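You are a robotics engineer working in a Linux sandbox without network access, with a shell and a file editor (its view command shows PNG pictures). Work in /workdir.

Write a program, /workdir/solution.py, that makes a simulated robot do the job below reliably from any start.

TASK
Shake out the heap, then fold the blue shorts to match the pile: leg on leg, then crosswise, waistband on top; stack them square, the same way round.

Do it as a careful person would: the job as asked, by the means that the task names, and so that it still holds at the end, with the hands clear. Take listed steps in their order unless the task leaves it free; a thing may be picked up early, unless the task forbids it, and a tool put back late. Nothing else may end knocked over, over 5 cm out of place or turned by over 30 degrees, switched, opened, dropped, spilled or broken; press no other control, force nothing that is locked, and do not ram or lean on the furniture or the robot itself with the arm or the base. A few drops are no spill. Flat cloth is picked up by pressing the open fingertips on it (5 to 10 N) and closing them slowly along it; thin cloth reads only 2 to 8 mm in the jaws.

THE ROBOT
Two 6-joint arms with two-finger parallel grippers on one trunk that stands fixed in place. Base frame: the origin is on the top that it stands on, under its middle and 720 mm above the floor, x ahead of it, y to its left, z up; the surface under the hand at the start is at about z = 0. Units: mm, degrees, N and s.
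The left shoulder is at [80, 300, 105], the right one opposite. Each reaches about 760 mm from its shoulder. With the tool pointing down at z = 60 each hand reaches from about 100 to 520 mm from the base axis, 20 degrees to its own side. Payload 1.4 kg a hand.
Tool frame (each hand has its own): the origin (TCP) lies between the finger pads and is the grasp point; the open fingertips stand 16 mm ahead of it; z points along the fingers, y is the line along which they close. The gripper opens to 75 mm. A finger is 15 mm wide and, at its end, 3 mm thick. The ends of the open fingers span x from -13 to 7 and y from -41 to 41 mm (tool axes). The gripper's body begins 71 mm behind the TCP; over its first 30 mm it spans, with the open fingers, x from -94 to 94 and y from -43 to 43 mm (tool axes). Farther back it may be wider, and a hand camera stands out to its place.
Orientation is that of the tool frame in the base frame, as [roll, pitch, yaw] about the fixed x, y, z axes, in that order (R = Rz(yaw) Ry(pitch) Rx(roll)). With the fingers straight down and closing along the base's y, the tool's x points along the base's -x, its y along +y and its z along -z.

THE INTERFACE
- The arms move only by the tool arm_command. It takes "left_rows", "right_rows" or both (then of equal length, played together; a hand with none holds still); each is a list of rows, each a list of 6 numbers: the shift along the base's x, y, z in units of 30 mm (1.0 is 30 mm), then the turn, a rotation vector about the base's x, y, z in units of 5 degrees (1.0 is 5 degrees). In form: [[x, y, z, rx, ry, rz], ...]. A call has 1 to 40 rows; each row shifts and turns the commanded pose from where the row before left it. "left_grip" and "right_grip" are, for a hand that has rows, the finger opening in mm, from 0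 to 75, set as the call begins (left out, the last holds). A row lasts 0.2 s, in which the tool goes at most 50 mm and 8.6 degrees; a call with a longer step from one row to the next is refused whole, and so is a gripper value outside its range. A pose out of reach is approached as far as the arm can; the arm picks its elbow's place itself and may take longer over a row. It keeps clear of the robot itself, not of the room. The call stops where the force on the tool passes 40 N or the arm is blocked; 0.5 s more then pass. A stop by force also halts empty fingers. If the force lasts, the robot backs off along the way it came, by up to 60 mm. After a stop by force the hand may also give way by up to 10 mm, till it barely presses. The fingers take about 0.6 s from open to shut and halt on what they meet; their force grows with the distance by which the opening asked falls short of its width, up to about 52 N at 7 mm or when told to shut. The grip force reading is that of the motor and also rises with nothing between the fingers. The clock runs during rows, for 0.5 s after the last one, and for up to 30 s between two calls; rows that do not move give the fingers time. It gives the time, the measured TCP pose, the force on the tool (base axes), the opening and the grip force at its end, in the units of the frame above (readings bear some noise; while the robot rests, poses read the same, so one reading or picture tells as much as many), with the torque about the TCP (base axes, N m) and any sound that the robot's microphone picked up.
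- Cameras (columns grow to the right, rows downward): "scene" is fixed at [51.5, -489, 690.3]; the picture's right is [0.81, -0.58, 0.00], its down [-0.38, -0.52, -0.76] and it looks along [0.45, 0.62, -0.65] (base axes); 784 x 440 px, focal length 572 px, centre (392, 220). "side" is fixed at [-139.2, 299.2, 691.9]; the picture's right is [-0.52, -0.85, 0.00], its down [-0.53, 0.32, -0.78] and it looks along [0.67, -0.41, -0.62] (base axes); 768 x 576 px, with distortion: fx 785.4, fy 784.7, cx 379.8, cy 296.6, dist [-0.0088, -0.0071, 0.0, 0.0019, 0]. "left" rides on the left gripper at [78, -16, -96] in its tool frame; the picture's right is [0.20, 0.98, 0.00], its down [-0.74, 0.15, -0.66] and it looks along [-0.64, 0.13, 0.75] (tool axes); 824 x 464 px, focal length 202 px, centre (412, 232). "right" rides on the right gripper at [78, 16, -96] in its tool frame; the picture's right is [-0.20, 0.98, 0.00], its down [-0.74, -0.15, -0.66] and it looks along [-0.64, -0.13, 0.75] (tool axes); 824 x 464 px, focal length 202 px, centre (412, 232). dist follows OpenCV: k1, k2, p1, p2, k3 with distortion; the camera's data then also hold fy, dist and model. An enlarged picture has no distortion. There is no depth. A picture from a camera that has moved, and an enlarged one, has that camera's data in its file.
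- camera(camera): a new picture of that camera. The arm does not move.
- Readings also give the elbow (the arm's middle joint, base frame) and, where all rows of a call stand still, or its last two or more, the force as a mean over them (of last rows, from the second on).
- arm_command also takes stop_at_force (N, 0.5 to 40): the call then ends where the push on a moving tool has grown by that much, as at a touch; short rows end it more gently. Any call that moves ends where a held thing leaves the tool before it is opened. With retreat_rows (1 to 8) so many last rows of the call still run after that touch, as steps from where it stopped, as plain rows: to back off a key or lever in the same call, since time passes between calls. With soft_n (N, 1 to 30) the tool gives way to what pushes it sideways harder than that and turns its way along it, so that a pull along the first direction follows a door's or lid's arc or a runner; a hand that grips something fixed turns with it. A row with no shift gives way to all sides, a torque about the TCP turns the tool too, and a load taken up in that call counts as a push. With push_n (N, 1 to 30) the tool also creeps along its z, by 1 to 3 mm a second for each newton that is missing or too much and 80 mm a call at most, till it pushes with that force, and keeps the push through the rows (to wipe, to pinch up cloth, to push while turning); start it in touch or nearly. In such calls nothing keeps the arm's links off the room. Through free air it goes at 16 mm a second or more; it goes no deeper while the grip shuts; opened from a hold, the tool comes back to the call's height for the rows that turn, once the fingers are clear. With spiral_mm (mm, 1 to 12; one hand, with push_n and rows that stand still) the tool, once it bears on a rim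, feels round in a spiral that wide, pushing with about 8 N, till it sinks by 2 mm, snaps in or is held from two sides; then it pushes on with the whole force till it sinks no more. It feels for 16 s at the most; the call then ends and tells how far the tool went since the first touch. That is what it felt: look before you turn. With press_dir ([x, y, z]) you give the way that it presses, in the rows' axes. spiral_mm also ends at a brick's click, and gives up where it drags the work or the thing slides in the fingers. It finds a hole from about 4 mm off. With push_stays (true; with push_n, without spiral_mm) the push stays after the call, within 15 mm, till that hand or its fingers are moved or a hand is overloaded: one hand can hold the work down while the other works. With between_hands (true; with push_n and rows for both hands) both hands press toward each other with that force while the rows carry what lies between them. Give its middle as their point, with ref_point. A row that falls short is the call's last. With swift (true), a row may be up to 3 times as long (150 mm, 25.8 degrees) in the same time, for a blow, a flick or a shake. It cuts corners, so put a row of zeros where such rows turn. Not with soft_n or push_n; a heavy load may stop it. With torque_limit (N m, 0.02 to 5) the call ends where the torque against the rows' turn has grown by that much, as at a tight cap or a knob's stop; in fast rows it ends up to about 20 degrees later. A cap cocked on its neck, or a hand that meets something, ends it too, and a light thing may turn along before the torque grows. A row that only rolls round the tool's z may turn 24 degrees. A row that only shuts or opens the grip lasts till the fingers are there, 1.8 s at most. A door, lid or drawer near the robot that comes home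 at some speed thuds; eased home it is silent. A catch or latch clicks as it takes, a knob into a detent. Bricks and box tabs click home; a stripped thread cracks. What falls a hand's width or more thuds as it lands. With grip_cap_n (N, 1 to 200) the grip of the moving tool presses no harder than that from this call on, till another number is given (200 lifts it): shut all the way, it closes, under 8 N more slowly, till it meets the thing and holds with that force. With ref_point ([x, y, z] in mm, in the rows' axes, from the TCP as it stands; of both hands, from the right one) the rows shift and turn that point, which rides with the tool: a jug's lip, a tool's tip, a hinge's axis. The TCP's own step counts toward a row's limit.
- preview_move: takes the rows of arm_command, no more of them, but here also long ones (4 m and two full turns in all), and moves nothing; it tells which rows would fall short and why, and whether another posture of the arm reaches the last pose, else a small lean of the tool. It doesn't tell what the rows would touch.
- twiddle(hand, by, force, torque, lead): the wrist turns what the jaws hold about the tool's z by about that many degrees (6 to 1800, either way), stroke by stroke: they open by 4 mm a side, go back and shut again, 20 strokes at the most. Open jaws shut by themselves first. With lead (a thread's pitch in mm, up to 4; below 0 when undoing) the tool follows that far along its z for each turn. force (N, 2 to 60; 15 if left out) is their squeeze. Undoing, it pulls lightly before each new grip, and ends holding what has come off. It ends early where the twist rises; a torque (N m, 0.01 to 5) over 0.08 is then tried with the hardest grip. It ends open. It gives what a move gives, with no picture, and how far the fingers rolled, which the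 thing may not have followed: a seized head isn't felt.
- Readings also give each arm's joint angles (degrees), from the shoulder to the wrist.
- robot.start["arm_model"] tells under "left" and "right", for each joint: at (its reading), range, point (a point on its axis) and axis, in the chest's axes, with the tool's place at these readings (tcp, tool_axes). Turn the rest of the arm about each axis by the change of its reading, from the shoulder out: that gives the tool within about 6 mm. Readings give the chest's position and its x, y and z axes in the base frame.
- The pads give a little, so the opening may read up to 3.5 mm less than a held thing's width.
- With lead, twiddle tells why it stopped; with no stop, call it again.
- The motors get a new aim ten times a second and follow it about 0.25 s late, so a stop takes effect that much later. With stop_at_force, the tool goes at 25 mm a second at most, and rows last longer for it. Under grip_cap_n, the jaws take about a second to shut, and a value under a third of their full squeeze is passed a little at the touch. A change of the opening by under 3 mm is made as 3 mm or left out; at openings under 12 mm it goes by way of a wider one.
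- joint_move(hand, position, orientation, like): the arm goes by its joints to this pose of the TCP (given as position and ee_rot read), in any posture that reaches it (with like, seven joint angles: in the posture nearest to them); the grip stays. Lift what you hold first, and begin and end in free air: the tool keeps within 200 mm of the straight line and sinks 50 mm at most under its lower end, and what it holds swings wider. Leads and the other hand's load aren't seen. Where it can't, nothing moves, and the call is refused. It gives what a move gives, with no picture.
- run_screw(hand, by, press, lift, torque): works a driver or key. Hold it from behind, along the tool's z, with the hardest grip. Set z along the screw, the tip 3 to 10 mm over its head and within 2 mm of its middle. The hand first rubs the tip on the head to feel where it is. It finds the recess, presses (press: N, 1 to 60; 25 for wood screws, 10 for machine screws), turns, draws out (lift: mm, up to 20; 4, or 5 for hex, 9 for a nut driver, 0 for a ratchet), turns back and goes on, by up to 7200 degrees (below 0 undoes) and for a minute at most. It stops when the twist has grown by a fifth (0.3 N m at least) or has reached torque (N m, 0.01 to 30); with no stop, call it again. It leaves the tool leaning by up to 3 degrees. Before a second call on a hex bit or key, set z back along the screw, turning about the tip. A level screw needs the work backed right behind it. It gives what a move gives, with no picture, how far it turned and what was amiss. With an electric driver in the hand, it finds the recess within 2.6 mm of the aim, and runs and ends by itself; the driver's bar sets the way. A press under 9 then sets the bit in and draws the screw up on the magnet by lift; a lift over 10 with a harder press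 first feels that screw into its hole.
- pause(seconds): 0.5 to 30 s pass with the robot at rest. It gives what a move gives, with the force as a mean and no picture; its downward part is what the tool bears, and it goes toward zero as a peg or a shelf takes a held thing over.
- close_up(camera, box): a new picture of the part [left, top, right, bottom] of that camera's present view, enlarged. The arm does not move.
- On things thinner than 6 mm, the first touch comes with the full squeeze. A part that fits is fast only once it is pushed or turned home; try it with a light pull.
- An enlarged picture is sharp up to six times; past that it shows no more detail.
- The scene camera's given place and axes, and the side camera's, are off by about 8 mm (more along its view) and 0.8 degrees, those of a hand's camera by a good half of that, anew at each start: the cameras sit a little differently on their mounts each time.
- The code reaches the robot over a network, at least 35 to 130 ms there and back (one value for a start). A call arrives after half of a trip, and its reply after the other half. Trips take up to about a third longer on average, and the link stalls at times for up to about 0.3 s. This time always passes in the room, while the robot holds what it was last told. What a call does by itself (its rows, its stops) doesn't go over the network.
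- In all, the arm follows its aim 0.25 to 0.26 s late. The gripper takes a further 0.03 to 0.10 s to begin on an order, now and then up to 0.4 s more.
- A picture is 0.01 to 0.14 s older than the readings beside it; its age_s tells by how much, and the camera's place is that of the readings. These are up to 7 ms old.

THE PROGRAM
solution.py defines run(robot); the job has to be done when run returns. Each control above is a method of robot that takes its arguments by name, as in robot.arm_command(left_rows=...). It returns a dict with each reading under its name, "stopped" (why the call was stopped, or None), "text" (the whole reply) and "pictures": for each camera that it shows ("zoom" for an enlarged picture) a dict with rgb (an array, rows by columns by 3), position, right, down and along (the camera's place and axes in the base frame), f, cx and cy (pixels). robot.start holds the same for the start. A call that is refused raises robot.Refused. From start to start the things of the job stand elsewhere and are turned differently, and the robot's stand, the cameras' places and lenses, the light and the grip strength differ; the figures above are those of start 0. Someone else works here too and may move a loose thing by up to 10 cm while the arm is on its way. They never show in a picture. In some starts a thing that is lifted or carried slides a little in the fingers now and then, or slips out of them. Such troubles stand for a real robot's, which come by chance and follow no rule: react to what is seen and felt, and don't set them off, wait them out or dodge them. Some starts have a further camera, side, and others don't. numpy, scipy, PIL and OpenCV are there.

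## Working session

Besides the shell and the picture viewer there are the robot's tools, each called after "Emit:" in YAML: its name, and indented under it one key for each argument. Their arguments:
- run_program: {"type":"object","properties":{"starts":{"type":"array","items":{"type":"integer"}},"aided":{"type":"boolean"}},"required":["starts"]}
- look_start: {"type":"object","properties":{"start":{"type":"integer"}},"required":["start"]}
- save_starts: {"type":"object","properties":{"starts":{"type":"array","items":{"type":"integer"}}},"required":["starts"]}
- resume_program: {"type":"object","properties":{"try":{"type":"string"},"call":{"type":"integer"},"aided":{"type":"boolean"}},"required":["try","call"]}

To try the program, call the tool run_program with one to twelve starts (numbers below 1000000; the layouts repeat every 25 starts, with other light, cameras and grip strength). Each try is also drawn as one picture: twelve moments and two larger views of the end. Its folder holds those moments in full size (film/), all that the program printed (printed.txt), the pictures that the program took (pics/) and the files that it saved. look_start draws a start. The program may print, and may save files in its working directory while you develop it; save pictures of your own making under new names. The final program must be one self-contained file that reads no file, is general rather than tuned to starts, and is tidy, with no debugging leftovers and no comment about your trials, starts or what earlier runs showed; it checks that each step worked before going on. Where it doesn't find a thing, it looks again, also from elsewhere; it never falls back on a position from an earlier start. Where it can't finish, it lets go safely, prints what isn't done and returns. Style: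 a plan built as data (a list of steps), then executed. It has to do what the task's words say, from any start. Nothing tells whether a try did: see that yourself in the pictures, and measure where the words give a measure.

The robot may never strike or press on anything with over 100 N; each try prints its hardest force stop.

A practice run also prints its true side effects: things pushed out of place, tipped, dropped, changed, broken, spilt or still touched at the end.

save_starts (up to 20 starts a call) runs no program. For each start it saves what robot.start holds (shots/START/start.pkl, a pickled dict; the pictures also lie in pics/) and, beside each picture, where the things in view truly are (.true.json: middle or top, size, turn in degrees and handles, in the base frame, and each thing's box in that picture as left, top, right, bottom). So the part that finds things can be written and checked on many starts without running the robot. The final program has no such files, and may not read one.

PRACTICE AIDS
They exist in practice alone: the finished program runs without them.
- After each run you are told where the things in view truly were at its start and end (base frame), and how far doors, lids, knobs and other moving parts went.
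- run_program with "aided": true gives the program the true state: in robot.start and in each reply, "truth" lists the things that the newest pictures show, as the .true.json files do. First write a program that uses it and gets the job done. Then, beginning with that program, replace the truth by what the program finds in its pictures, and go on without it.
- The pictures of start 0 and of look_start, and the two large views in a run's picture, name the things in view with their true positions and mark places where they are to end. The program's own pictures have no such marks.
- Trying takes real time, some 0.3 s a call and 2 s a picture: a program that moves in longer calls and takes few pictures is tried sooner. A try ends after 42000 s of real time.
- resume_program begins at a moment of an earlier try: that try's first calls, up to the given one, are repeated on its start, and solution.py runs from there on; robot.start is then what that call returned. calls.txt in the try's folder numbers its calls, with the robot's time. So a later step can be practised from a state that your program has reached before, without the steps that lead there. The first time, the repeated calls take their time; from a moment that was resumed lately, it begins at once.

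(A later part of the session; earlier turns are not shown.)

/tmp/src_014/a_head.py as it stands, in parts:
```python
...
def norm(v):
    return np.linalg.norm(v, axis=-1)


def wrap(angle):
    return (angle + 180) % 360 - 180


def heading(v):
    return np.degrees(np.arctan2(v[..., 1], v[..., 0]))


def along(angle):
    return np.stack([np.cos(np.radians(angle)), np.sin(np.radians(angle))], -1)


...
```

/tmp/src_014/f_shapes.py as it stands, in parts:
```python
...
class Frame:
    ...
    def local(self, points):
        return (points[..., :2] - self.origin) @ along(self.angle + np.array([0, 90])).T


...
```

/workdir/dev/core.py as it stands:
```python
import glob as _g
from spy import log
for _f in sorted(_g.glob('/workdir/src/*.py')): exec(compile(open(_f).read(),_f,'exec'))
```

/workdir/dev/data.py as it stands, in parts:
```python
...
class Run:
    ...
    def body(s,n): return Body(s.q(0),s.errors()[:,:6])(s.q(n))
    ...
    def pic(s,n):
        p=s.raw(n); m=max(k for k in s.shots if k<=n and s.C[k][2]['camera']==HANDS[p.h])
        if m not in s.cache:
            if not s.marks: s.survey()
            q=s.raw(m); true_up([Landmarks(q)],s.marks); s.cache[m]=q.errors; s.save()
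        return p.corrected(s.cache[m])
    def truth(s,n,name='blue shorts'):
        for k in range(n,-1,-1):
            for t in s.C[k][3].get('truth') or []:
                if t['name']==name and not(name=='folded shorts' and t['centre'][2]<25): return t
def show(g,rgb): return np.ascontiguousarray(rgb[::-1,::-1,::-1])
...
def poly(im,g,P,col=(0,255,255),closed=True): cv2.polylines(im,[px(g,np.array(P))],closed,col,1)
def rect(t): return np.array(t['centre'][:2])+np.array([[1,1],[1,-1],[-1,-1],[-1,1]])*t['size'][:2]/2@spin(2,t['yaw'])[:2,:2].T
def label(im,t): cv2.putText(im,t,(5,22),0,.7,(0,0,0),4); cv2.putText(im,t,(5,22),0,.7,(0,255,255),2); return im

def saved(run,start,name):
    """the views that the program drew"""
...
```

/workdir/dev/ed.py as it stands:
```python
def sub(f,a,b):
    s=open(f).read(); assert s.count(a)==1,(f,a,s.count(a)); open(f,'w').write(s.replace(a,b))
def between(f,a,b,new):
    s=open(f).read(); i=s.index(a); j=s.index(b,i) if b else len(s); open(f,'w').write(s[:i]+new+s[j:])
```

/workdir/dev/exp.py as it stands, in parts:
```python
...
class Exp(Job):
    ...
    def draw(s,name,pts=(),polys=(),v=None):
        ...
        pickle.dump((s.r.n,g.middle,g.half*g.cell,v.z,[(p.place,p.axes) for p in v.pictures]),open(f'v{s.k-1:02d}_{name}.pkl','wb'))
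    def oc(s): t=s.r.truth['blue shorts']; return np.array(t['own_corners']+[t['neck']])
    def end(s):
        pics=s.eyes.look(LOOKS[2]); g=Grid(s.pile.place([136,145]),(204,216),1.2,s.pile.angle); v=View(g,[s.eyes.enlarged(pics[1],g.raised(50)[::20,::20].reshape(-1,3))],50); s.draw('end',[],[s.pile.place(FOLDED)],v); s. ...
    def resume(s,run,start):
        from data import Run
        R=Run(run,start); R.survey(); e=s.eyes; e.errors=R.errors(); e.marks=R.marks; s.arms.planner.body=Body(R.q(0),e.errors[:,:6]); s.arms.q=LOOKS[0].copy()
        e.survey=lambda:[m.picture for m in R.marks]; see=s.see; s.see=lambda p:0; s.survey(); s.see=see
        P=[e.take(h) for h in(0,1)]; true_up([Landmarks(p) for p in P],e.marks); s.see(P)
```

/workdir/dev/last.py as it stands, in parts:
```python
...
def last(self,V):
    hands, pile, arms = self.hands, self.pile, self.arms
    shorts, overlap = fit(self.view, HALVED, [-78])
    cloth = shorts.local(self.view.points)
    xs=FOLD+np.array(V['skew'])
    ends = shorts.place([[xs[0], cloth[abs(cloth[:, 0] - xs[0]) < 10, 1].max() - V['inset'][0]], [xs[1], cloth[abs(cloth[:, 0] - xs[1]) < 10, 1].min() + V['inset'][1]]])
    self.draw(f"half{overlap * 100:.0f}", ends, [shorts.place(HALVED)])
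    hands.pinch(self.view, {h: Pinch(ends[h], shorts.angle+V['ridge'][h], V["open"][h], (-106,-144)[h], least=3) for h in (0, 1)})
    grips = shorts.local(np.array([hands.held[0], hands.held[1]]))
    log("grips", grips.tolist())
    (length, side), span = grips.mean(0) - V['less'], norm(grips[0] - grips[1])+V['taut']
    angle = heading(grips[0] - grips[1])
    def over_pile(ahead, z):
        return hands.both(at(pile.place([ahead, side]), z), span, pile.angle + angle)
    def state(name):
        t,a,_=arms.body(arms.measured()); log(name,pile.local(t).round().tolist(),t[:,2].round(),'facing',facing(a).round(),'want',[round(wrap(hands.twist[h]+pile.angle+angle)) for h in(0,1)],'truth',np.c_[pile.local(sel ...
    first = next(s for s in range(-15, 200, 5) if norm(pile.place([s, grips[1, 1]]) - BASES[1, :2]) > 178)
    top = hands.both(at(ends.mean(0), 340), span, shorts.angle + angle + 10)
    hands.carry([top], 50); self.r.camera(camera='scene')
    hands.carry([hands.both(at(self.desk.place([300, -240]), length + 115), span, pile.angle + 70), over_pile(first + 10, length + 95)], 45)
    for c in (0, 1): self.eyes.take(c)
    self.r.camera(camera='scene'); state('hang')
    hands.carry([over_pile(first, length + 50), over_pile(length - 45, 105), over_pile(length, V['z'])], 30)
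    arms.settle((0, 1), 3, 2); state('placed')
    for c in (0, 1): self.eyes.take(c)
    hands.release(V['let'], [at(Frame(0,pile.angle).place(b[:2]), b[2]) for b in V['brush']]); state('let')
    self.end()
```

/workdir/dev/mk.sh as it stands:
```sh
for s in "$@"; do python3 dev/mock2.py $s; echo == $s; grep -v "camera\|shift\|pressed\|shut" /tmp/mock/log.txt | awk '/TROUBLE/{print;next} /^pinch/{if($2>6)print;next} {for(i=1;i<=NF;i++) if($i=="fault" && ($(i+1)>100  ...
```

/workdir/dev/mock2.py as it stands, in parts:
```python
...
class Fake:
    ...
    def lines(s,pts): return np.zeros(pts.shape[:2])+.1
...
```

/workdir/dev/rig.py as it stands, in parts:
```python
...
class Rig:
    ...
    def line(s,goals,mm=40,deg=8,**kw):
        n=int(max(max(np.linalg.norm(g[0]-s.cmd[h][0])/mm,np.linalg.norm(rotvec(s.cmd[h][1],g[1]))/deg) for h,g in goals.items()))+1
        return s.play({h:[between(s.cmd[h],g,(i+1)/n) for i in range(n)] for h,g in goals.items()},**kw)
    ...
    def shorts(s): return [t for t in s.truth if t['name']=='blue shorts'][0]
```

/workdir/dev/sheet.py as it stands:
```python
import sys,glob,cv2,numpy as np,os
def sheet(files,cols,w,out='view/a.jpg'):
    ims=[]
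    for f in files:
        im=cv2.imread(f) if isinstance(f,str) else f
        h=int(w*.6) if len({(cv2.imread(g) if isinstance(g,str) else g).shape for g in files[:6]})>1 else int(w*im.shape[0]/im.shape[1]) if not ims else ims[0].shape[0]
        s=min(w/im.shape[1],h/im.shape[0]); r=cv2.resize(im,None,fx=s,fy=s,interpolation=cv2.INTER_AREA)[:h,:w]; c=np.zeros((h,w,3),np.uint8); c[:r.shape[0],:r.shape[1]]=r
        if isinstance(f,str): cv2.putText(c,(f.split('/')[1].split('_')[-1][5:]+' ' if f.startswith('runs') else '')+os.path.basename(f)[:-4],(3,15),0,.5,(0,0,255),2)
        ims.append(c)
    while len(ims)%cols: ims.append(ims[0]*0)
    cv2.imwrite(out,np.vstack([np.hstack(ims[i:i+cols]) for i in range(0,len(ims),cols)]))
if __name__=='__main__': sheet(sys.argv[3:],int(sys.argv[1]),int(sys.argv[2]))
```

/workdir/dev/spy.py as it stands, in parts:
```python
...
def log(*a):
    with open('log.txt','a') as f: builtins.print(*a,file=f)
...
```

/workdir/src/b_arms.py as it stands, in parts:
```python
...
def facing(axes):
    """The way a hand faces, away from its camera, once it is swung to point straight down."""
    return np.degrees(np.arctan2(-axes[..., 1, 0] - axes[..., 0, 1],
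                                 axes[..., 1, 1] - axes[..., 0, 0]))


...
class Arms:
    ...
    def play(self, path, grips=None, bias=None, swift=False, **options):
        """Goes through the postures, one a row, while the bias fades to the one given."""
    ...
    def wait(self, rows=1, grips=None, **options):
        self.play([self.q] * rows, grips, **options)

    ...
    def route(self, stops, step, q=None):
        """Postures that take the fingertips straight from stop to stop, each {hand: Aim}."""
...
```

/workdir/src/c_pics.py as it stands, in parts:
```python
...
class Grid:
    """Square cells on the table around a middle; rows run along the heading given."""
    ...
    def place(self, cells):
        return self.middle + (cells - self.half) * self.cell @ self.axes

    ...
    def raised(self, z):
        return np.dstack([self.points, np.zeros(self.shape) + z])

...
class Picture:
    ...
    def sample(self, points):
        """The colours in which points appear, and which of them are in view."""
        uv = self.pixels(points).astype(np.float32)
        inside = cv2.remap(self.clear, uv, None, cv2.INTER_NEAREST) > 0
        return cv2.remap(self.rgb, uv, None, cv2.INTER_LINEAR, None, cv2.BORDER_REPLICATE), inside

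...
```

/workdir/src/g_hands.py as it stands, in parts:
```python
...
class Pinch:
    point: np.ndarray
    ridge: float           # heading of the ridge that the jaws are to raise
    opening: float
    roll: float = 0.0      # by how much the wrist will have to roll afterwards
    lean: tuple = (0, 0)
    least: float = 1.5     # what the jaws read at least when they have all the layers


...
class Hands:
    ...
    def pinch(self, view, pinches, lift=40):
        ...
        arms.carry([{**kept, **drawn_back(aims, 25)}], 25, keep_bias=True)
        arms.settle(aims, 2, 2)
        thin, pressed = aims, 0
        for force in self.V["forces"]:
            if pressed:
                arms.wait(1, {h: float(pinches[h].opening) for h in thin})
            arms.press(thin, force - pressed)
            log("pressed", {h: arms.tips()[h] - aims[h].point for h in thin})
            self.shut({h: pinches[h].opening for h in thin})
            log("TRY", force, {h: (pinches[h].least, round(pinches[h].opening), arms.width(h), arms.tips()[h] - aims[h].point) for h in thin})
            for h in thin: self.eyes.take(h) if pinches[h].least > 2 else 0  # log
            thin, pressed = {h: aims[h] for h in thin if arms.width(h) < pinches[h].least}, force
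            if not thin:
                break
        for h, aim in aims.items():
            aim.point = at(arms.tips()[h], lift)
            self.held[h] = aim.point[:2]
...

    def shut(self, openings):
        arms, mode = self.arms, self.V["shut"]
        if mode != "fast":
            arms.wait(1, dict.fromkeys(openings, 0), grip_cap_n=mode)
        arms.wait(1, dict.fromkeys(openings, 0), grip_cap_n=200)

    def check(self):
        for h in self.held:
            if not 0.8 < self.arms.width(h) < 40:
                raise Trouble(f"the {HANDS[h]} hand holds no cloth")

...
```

View /workdir/view/a.jpg

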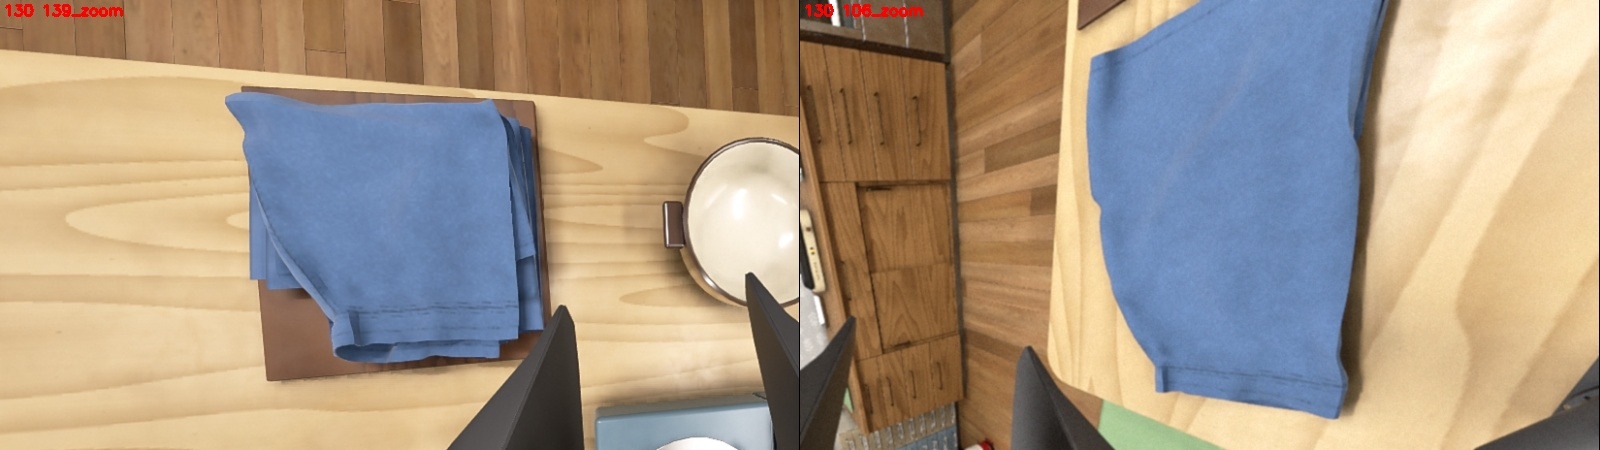

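```bash
cd /workdir && python3 - <<'E'
import sys; sys.path.insert(0,'dev')
from data import *; from sheet import *
ims=[]
for s,ns in((130,(1,3)),(135,(1,))):
  R=Run('015',s)
  for k in ns:
    n=R.ref[k]; p=R.pic(n); t=R.truth(9,'folded shorts'); g=Grid(t['centre'],200,.6,t['yaw']-90)
    im=show(g,p.sample(g.raised(38))[0]); im=np.clip((im.astype(float)-40)*1.6,0,255).astype(np.uint8)
    poly(im,g,rect(t),(0,0,255))
    for u in R.C[0][3]['truth']:
        if u['name']=='folded shorts' and u['centre'][2]<25: poly(im,g,rect(u),(0,255,0))
    ims.append(im)
sheet(ims,3,600)
E
```

```text
(no output)
```

View /workdir/view/a.jpg

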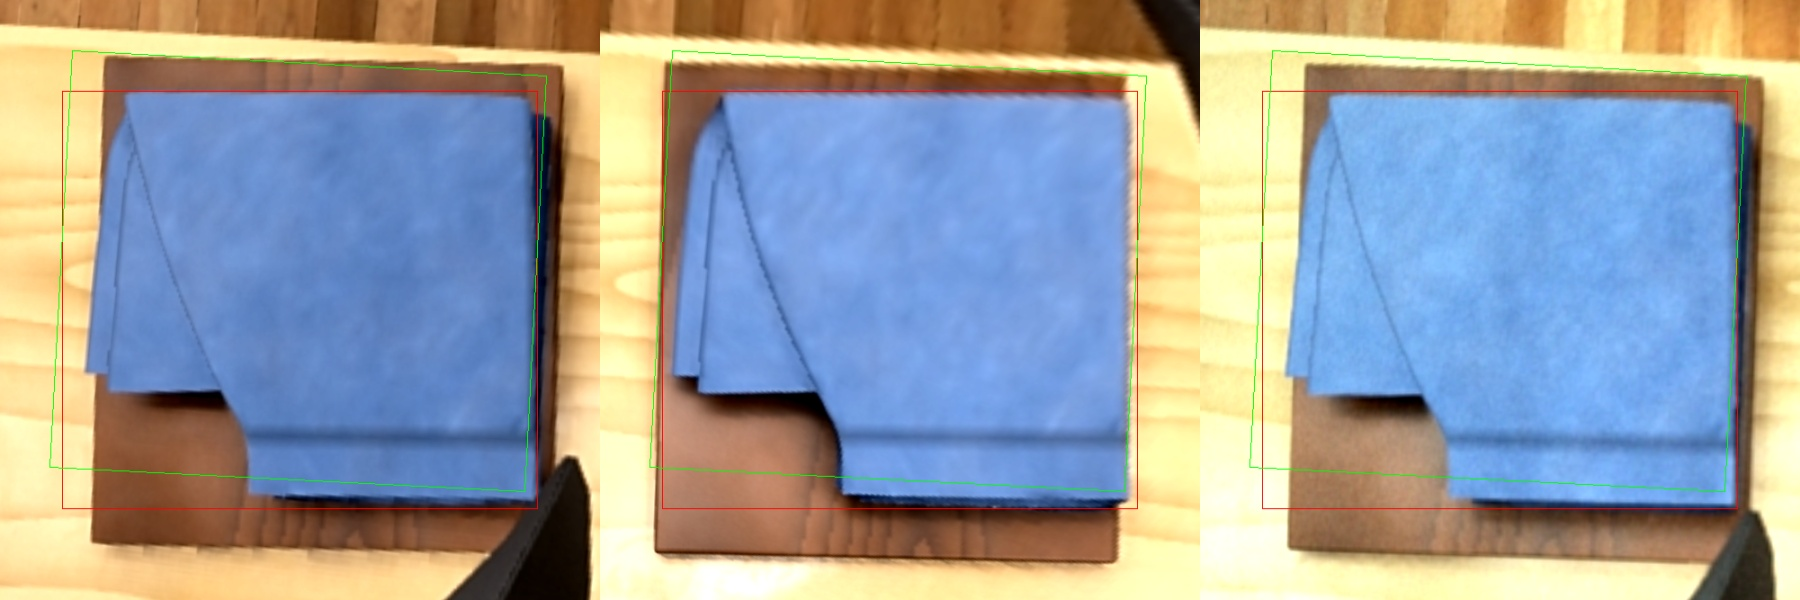

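```bash
cd /workdir && python3 - <<'E'
import sys; sys.path.insert(0,'dev')
from ed import *
sub('dev/last.py',"angle = heading(grips[0] - grips[1])\n","angle = heading(grips[0] - grips[1])+V['turn']\n")
sub('dev/last.py',"""    log("grips", grips.tolist())""","""    log("grips", grips.round().tolist(), 'before',before,'after',shorts.local(self.oc()).round().tolist())""")
sub('dev/last.py',"    xs=FOLD","    before=shorts.local(self.oc()).round().tolist(); xs=FOLD")
sub('dev/exp.py',"s.draw('end',[],[s.pile.place(FOLDED)],v)","t=s.r.truth['folded shorts']; s.draw('end',[],[Frame(np.array(t['centre'][:2]),t['yaw']).place(np.array([[1,1],[1,-1],[-1,-1],[-1,1]])*t['size'][:2]/2)],v)")
sub('dev/exp.py',"reshape(-1,3))],50)","reshape(-1,3))],60)")
E
cat > solution.py <<'E'
import sys; sys.path.insert(0,'/workdir/dev')
from last import *
def run(robot):
    j=Exp(robot); j.V=j.hands.V=V=dict(shut=25,forces=(15,),skew=(12,-24),turn=4,inset=(22,16),ridge=(75,82),open=(75,75),less=(30,0),taut=12,z=66,let=30,brush=[(25,0,22)]*2)
    j.resume('015',130); last(j,V)
E
cat > dev/res.sh <<'E'
D=$(ls -d runs/$1_*); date; sed 's/array//g; s/  */ /g; s/\.0\b//g' $D/log.txt | grep -E "^(TRY|grips|hang|placed|let|TROUBLE|span|halved|state)" | cut -c1-220
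E
sh dev/mk.sh 130
```

```text
== 130
pinch 8.0 [[-22.0, 36.0, 82.0, 44.0, -5.0, -16.0], [72.0, 37.0, 83.0, 45.0, 30.0, 62.0]] {0: (array([489., 131.,   0.]), -4, -5), 1: (array([263., 124.,   0.]), 3, 6)}
```

Emit:
resume_program:
  try: "015_start130"
  call: 82
  aided: true

```text
start 130: the program ran to its end; ended at 185 s after 35 calls; force stops 0; side effects: none; picture: runs/017_start130/film.png
truly, at the start (base frame, mm): blue shorts middle [441.0, 187.0, 34.0], its own corners (two of the hem, then the upper outer ends) [[485.0, 170.0, 1.0], [494.0, 299.0, 1.0], [391.0, 313.0, 5.0], [344.0, 171.0, 2.0]], the middle of its top edge [432.0, 264.0, 1.0], 18% lying open; folded shorts middle [404.0, -276.0, 34.0], turned 93.0 degrees; folded shorts middle [423.0, -274.0, 18.0], turned 90.0 degrees; clothes board middle [408.0, -280.0, 5.0], turned 92.0 degrees; clay pot middle [400.0, -730.0, 43.0], turned 90.0 degrees
truly, at the end (base frame, mm): blue shorts middle [404.0, -293.0, 55.0], its own corners (two of the hem, then the upper outer ends) [[365.0, -141.0, 48.0], [403.0, -173.0, 44.0], [270.0, -279.0, 88.0], [265.0, -253.0, 20.0]], the middle of its top edge [236.0, -385.0, 39.0], 29% lying open; clay pot middle [400.0, -730.0, 43.0], turned 90.0 degrees; table gas stove middle [30.0, -670.0, 50.0], turned -90.0 degrees; folded shorts middle [404.0, -276.0, 34.0], turned 93.0 degrees; folded shorts middle [423.0, -274.0, 18.0], turned 90.0 degrees; clothes board middle [408.0, -280.0, 5.0], turned 92.0 degrees; table gas stove cartridge cover middle [22.0, -790.0, 92.0], turned to -0.0 degrees (shut 0.0, open 110.0)
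truly, parts that move: table gas stove cartridge cover turns from 0 (shut) to 110 (open) degrees: -0 at the start, -0 to -0 on the way, -0 at the end
```

```bash
cd /workdir && sh dev/res.sh 017; D=runs/017_start130; python3 dev/sheet.py 3 600 $(ls $D/pics/*scene.png | head -1) $(ls $D/pics/*left.png | tail -2 | head -1) $D/v01_end.jpg
```

```text
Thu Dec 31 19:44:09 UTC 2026
TRY 15 {0: (3, 75, 7.3, ([-10.4, -11.4, 1.5])), 1: (3, 75, 5.1, ([-2.6, 8.6, 4.5]))}
grips [[289, 230], [235, 18]] before [[473, 243], [474, 243], [11, 159], [5, 163], [41, 1]] after [[450, 236], [449, 236], [36, 163], [27, 173], [54, 10]]
hang [[18, 242], [-23, 25]] [324. 323.] facing [52. 76.] want [79, 100] truth [[24, 274, 148], [64, 236, 162], [-88, 171, 105], [8, 165, 74], [-67, 52, 67]]
placed [[251, 234], [214, 12]] [67. 66.] facing [ 70. 103.] want [79, 100] truth [[99, 280, 49], [134, 247, 44], [-1, 147, 89], [-5, 173, 19], [-40, 42, 39]]
let [[300, 250], [256, 5]] [121. 133.] facing [ 75. 106.] want [79, 100] truth [[99, 281, 48], [136, 247, 44], [-1, 147, 88], [-5, 173, 20], [-40, 42, 39]]
```

View /workdir/view/a.jpg

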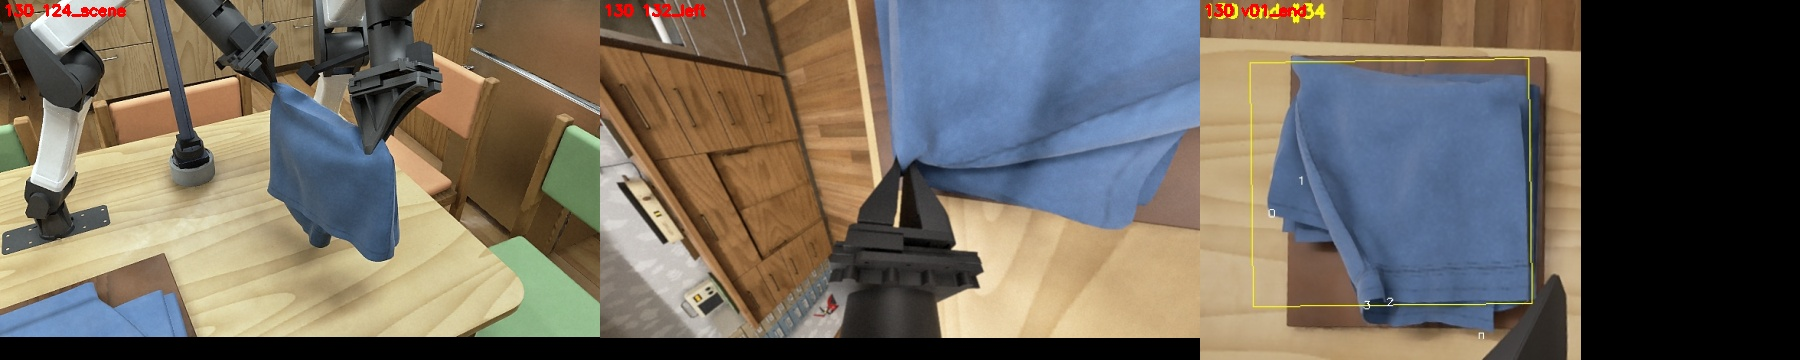

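```bash
cd /workdir && python3 - <<'E'
import sys; sys.path.insert(0,'dev')
from ed import *
f='src/g_hands.py'
sub(f,"    least: float = 1.5 ","    drift: tuple = (0, 0)  # how far the hand moves while the jaws shut\n    least: float = 1.5 ")
sub(f,"self.shut({h: pinches[h].opening for h in thin})","self.shut({h: replace(aim, point=aim.point + at(pinches[h].drift, 0))\n                       for h, aim in thin.items()})")
between(f,"    def shut(","    def check(",'''    def shut(self, aims):
        arms = self.arms
        arms.play(arms.route([aims], 10), dict.fromkeys(aims, 0), grip_cap_n=self.V["shut"])
        arms.wait(1, dict.fromkeys(aims, 0), grip_cap_n=200)

''')
sub('dev/last.py',"least=3)","least=3, drift=-V['drift']*along(shorts.angle+V['ridge'][h]-90))")
E
cat > solution.py <<'E'
import sys; sys.path.insert(0,'/workdir/dev')
from last import *
def run(robot):
    j=Exp(robot); j.V=j.hands.V=V=dict(shut=25,forces=(9,),skew=(10,-22),turn=2,inset=(26,38),ridge=(78,82),open=(75,75),drift=33,less=(-6,0),taut=8,z=66,let=30,brush=[(25,0,22)]*2)
    j.resume('015',130); last(j,V)
E
sh dev/mk.sh 130
```

```text
== 130
pinch 9.8 [[-22.0, 38.0, 79.0, 48.0, -5.0, -19.0], [71.0, 37.0, 84.0, 40.0, 35.0, 60.0]] {0: (array([485., 133.,   0.]), -1, -2), 1: (array([286., 126.,   0.]), 3, 5)}
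```

Emit:
resume_program:
  try: "015_start130"
  call: 82
  aided: true

```text
start 130: the program ran to its end; ended at 189 s after 35 calls; force stops 0; side effects: none; picture: runs/018_start130/film.png
truly, at the start (base frame, mm): blue shorts middle [441.0, 187.0, 34.0], its own corners (two of the hem, then the upper outer ends) [[485.0, 170.0, 1.0], [494.0, 299.0, 1.0], [391.0, 313.0, 5.0], [344.0, 171.0, 2.0]], the middle of its top edge [432.0, 264.0, 1.0], 18% lying open; folded shorts middle [404.0, -276.0, 34.0], turned 93.0 degrees; folded shorts middle [423.0, -274.0, 18.0], turned 90.0 degrees; clothes board middle [408.0, -280.0, 5.0], turned 92.0 degrees; clay pot middle [400.0, -730.0, 43.0], turned 90.0 degrees
truly, at the end (base frame, mm): blue shorts middle [424.0, -289.0, 55.0], its own corners (two of the hem, then the upper outer ends) [[381.0, -145.0, 43.0], [428.0, -177.0, 43.0], [287.0, -264.0, 92.0], [265.0, -255.0, 50.0]], the middle of its top edge [296.0, -410.0, 56.0], 28% lying open; clay pot middle [400.0, -730.0, 43.0], turned 90.0 degrees; table gas stove middle [30.0, -670.0, 50.0], turned -90.0 degrees; folded shorts middle [404.0, -276.0, 34.0], turned 93.0 degrees; folded shorts middle [423.0, -274.0, 18.0], turned 90.0 degrees; clothes board middle [408.0, -280.0, 5.0], turned 92.0 degrees; table gas stove cartridge cover middle [22.0, -790.0, 92.0], turned to -0.0 degrees (shut 0.0, open 110.0)
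truly, parts that move: table gas stove cartridge cover turns from 0 (shut) to 110 (open) degrees: -0 at the start, -0 to -0 on the way, -0 at the end
```

```bash
cd /workdir && sh dev/res.sh 018; D=runs/018_start130; grep -A3 "^pressed" $D/log.txt | cut -c1-200; python3 dev/sheet.py 3 600 $(ls $D/pics/*right.png | tail -4 | head -1) $(ls $D/pics/*right.png | tail -2 | head -1) $D/v01_end.jpg
```

```text
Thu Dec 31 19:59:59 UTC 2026
TRY 9 {0: (3, 75, 8.1, ([ 5.6, 18.6, 2.9])), 1: (3, 75, 6.4, ([ 1.5, 23. , 7.7]))}
grips [[261, 246], [224, 47]] before [[473, 243], [474, 244], [11, 159], [5, 163], [41, 1]] after [[432, 250], [425, 242], [20, 159], [8, 167], [46, 9]]
hang [[10, 248], [-18, 58]] [335. 340.] facing [52. 80.] want [80, 97] truth [[58, 253, 171], [88, 227, 192], [-84, 158, 106], [-12, 151, 85], [-67, 16, 136]]
placed [[263, 242], [231, 45]] [63. 67.] facing [ 72. 100.] want [80, 97] truth [[115, 276, 43], [160, 242, 43], [15, 165, 95], [-6, 173, 49], [18, 16, 57]]
let [[309, 269], [278, 34]] [124. 138.] facing [ 76. 105.] want [80, 97] truth [[115, 276, 43], [160, 242, 43], [16, 161, 92], [-5, 171, 50], [19, 15, 56]]
pressed {0: array([-1.2, -0.4,  2.9]), 1: array([-2. ,  0.1,  6.7])}
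#12 t=156.2 real=120 cpu=0.08 6 {'left_grip': 0, 'right_grip': 0, 'grip_cap_n': 25} L[483. 147.  25.] F[-1. -3. 15.] w27.9/3 R[276. 145.  18.] F[-0. -3. 12.] w30.6/2 n[215 318  18] 
#13 t=157.0 real=134 cpu=0.00 1 {'left_grip': 0, 'right_grip': 0, 'grip_cap_n': 200} L[485. 146.  26.] F[-1. -2. 13.] w8.1/32 R[277. 145.  18.] F[-0. -2. 14.] w6.4/34 n[219 316  20] 
TRY 9 {0: (3, 75, 8.1, array([ 5.6, 18.6,  2.9])), 1: (3, 75, 6.4, array([ 1.5, 23. ,  7.7]))}
```

View /workdir/view/a.jpg

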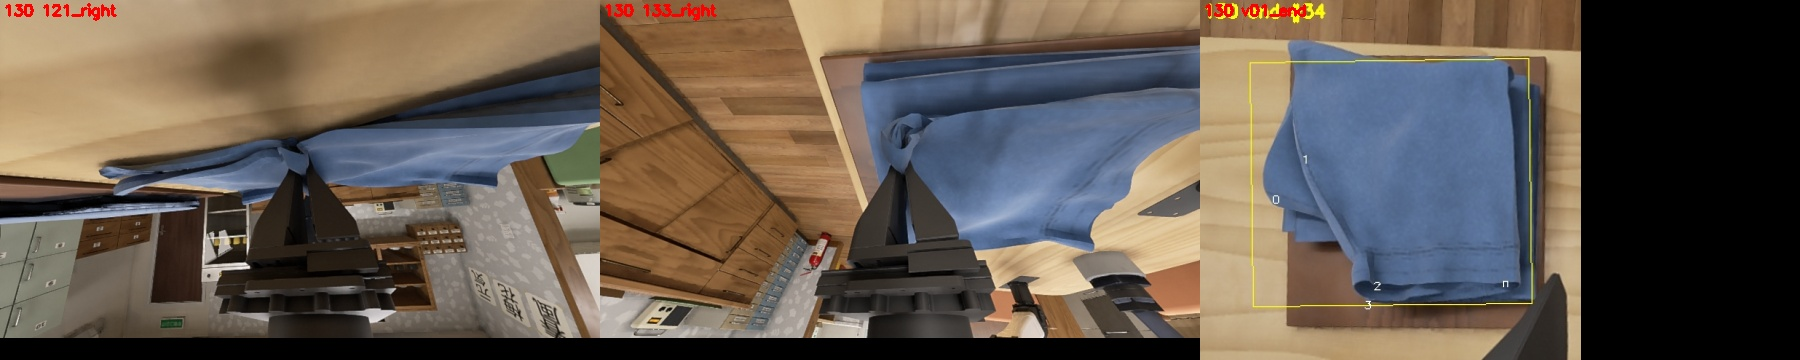

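```bash
cd /workdir && python3 - <<'E'
import sys; sys.path.insert(0,'dev')
from data import *
for s in [125,129,130,131,132,134,135,136,140,142,145,148]:
    R=Run('015',s); A=[c for n,c in R.C.items() if c[1]=='arm_command']; out=[]
    for h in HANDS:
        for i,c in enumerate(A):
            if c[2].get(h+'_grip')==0 and c[2].get('grip_cap_n')==200:
                pre=A[i-1][2].get('grip_cap_n','f'); seq=[]
                for d in A[i:]:
                    if d[2].get(h+'_grip',0)>0: break
                    seq.append((d[3][h+'_grip_width'],round(d[3][h+'_gripper_force'])))
                if len(seq)>2: out.append(f"{h[0]}{pre}:{seq[0][0]}/{seq[0][1]}>{seq[-1][0]}/{seq[-1][1]}")
    print(s,*out)
E
grep -B3 TROUBLE runs/015_start125/log.txt | cut -c1-200
```

```text
125 lf:5.0/52>4.7/52 lf:3.7/52>3.4/51 lf:9.3/52>2.5/52 lf:8.1/35>7.4/31 rf:4.3/52>4.0/52 rf:2.2/52>1.6/52 rf:2.5/52>2.2/52
129 l25:4.6/59>4.3/59 l25:3.0/28>2.9/27 r25:3.4/59>2.9/59 r25:4.0/59>3.1/59
130 lf:6.8/28>4.6/54 lf:2.2/54>2.2/53 l7:7.9/32>4.8/17 l7:7.0/32>3.3/54 rf:3.3/15>3.1/14 rf:2.9/53>2.9/54 r7:4.8/10>4.6/9 r7:9.5/53>5.3/54
131 l25:4.8/56>4.5/56 l25:2.9/56>2.7/56 l25:9.4/56>7.0/56 r25:2.9/56>2.6/56 r25:2.9/56>2.9/56 r25:2.4/56>2.2/56
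132 lf:5.2/54>4.2/54 lf:4.4/54>3.6/54 lf:3.9/54>3.6/54 rf:4.4/8>2.6/55 rf:2.9/54>2.6/54 rf:3.4/54>2.9/55
134 l25:4.2/58>3.5/58 l25:3.1/58>2.4/58 r25:3.1/24>3.1/22 r25:8.8/46>8.4/44
135 lf:4.8/52>4.6/52 lf:3.0/52>2.9/52 l7:8.2/48>4.9/52 l7:8.9/52>6.1/38 rf:3.2/24>3.0/24 rf:3.0/52>2.9/52 r7:4.9/5>3.2/51 r7:8.0/28>7.6/27
136 l25:8.0/26>4.0/50 l25:7.4/31>5.2/50 l25:8.6/36>6.3/25 r25:3.4/50>2.8/50 r25:2.9/50>2.8/50 r25:3.0/50>2.9/50
140 lf:4.8/56>4.2/56 lf:2.7/56>2.5/56 lf:6.9/40>4.4/56 lf:4.2/55>4.0/56 rf:4.0/12>3.4/8 rf:2.5/56>2.1/56 rf:4.2/11>3.8/9 rf:4.2/39>4.0/37
142 l25:4.8/46>4.6/51 l25:5.5/36>3.4/51 r25:3.4/51>2.9/51 r25:3.8/51>2.9/52
145 lf:8.0/18>4.4/58 lf:2.8/58>2.4/59 l7:6.8/49>6.4/47 rf:4.4/8>2.4/58 rf:3.2/58>2.8/58 r7:4.0/16>0.0/45
148 l25:4.8/58>4.2/58 l25:7.6/30>4.3/58 l25:4.8/58>4.3/58 r25:3.0/58>2.9/58 r25:3.1/26>3.1/26 r25:3.1/58>2.9/58
shift 0 [ 3. -2.] 0.0
#102 t=None real=1995 cpu=0.04 camera right ([[526, -103, 15], [534, 253, 4], [226, 255, 2], [182, -15, 3], [238, 122, 15]], 0.57, 68.0)
shift 1 [ 4. -8.] 0.224
TROUBLE the cloth no longer lies where it was seen
```

```bash
cd /workdir && python3 - <<'E'
import sys; sys.path.insert(0,'dev')
from data import *; from sheet import *
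ims=[]
for s,name in((130,'half'),(134,'spread1'),(148,'spread0'),(131,'half'),(142,'spread0'),(125,'spread1')):
    v=saved('015',s,name)[0]; g=Grid(v.points.mean(0),290,1.); L=v.lines(g)
    im=cv2.cvtColor(np.uint8(255-L[::-1,::-1]*2550),cv2.COLOR_GRAY2BGR); poly(im,g,v.outline,(0,0,255)); ims.append(label(im,f'{s} {name}'))
sheet(ims,3,581)
E
```

```text
(no output)
```

View /workdir/view/a.jpg

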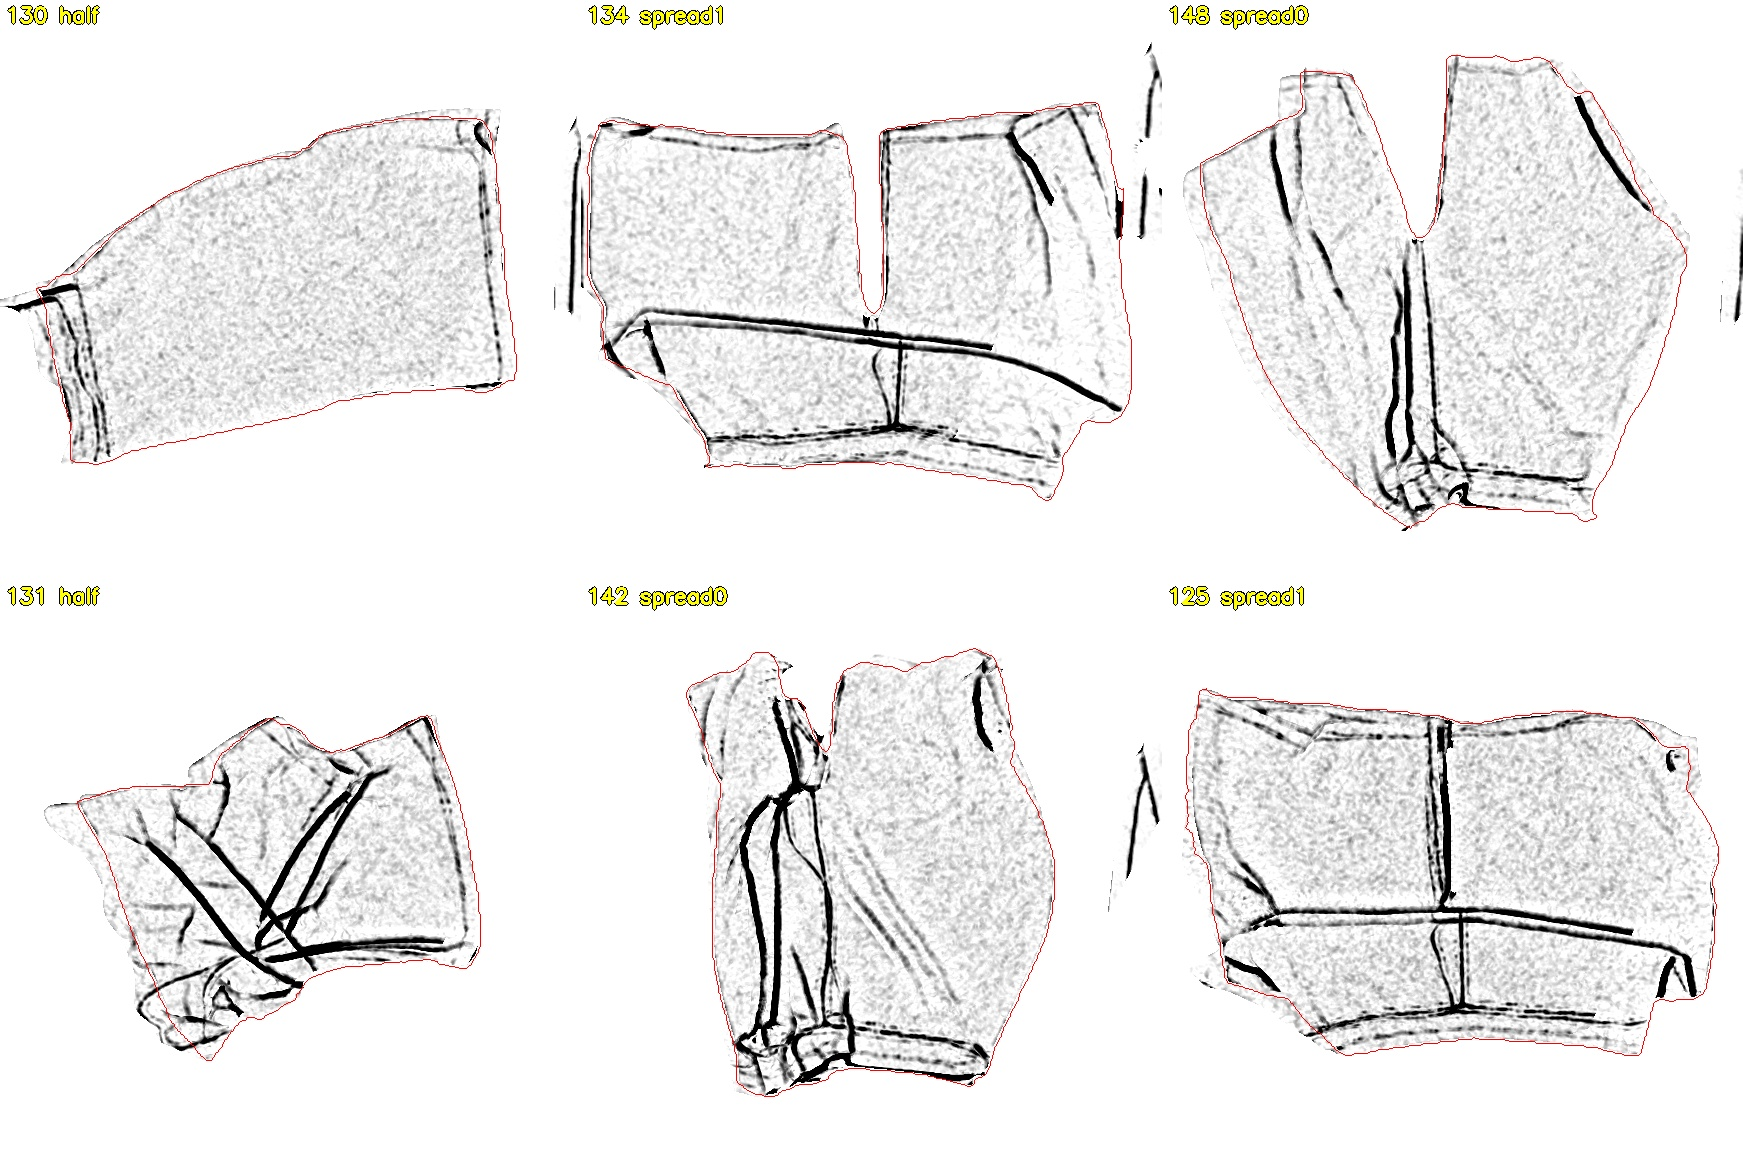

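```bash
cd /workdir && python3 - <<'E'
import sys; sys.path.insert(0,'dev')
from data import *
for s in [125,129,130,131,132,134,135,136,140,142,145,148]:
    R=Run('015',s); A=[n for n,c in R.C.items() if c[1]=='arm_command']
    rel=next(n for n in A if R.C[n][2].get('left_grip')==45); i=A.index(rel)
    g=next(n for n in A if R.C[n][2].get('left_grip')==0 and R.C[n][2].get('grip_cap_n')==200)
    oc0=np.array(R.truth(0)['own_corners']); F=Frame(oc0[3,:2],heading(oc0[2]-oc0[3]))
    out=[]
    for n in [A[i-4],A[i-3],A[i-2],A[i-1]]:
        t,a,_=R.body(n); W=np.array(R.truth(n)['own_corners'][2]); out.append((W-t[0]).round().astype(int).tolist())
    t,a,_=R.body(A[i-3]); tg,ag,_=R.body(g)
    print(s,'pinch',F.local(tg[0]).round(),'yaw',round(wrap(facing(ag[0])-F.angle)),'heap',round(F.angle),'| facing',round(facing(a[0])),'w',R.C[A[i-3]][3]['left_grip_width'],'L',round(norm(np.array(out[1]))),*out)
E
```

```text
125 pinch [79. 18.] yaw -110 heap 68 | facing 0 w 4.7 L 59 [-19, 3, -53] [-19, -13, -54] [13, -8, -16] [16, 4, -12]
129 pinch [80. 19.] yaw -110 heap 73 | facing 10 w 4.3 L 63 [-6, -19, -58] [-4, -19, -60] [-13, 62, -14] [-27, 63, -7]
130 pinch [78. 15.] yaw -110 heap 72 | facing -12 w 6.4 L 58 [-23, 2, -53] [-17, -5, -55] [-7, 60, -15] [-20, 67, -5]
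131 pinch [78. 17.] yaw -109 heap 64 | facing 7 w 4.5 L 61 [-14, -20, -56] [-8, -20, -57] [-11, 64, -13] [-25, 64, -7]
132 pinch [83. 19.] yaw -114 heap 91 | facing 47 w 4.2 L 63 [-27, -30, -49] [-22, -39, -44] [27, -25, -15] [29, -9, -10]
134 pinch [75. 19.] yaw -111 heap 56 | facing -40 w 3.5 L 64 [11, 56, -27] [1, 59, -24] [3, 48, -18] [-8, 83, -6]
135 pinch [81. 15.] yaw -111 heap 60 | facing -33 w 4.6 L 51 [-14, 14, -46] [-13, 10, -48] [-4, 15, -19] [-23, 59, -6]
136 pinch [76. 20.] yaw -110 heap 93 | facing 55 w 4.2 L 67 [-20, -23, -61] [-30, -26, -54] [22, -4, -18] [25, 7, -13]
140 pinch [80. 17.] yaw -111 heap 88 | facing 22 w 4.4 L 62 [0, -18, -59] [9, -18, -59] [-7, 52, -16] [-20, 57, -12]
142 pinch [80. 15.] yaw -111 heap 71 | facing -31 w 4.6 L 58 [21, 52, -15] [14, 55, -12] [11, 8, -17] [-12, 57, -6]
145 pinch [81. 16.] yaw -109 heap 79 | facing -7 w 6.4 L 61 [-46, 27, -29] [-48, 24, -30] [2, 58, -16] [-15, 65, -9]
148 pinch [80. 19.] yaw -111 heap 101 | facing 45 w 4.3 L 66 [-1, -18, -62] [0, -19, -63] [34, -17, -14] [39, 6, -12]
```

```bash
cd /workdir && python3 - <<'E'
import sys; sys.path.insert(0,'dev')
from data import *; from sheet import *
ims=[]
for s,name in((130,'half'),(134,'spread1'),(148,'spread0'),(131,'half'),(142,'spread0'),(125,'spread1')):
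    v=saved('015',s,name)[0]; line=v.outline; n=along(heading(np.roll(line,-9,0)-np.roll(line,9,0))+90)
    pts=line[None]+np.arange(-5,66)[:,None,None]*n[None]
    for p in v.pictures:
        rgb,ok=p.sample(np.dstack([pts,np.full(pts.shape[:2],10)])); sh=np.log(rgb[...,1:].sum(-1)+10.); sh-=cv2.medianBlur(np.uint8((sh-3)*70),21)/70+3
        im=np.zeros((75,1100),np.uint8); im[:71,:len(line)]=np.clip(150+600*sh,0,255)[:,:1100]; ims.append(im)
cv2.imwrite('view/a.jpg',cv2.resize(np.vstack(ims),None,fx=1.5,fy=1))
E
```

```text
(no output)
```

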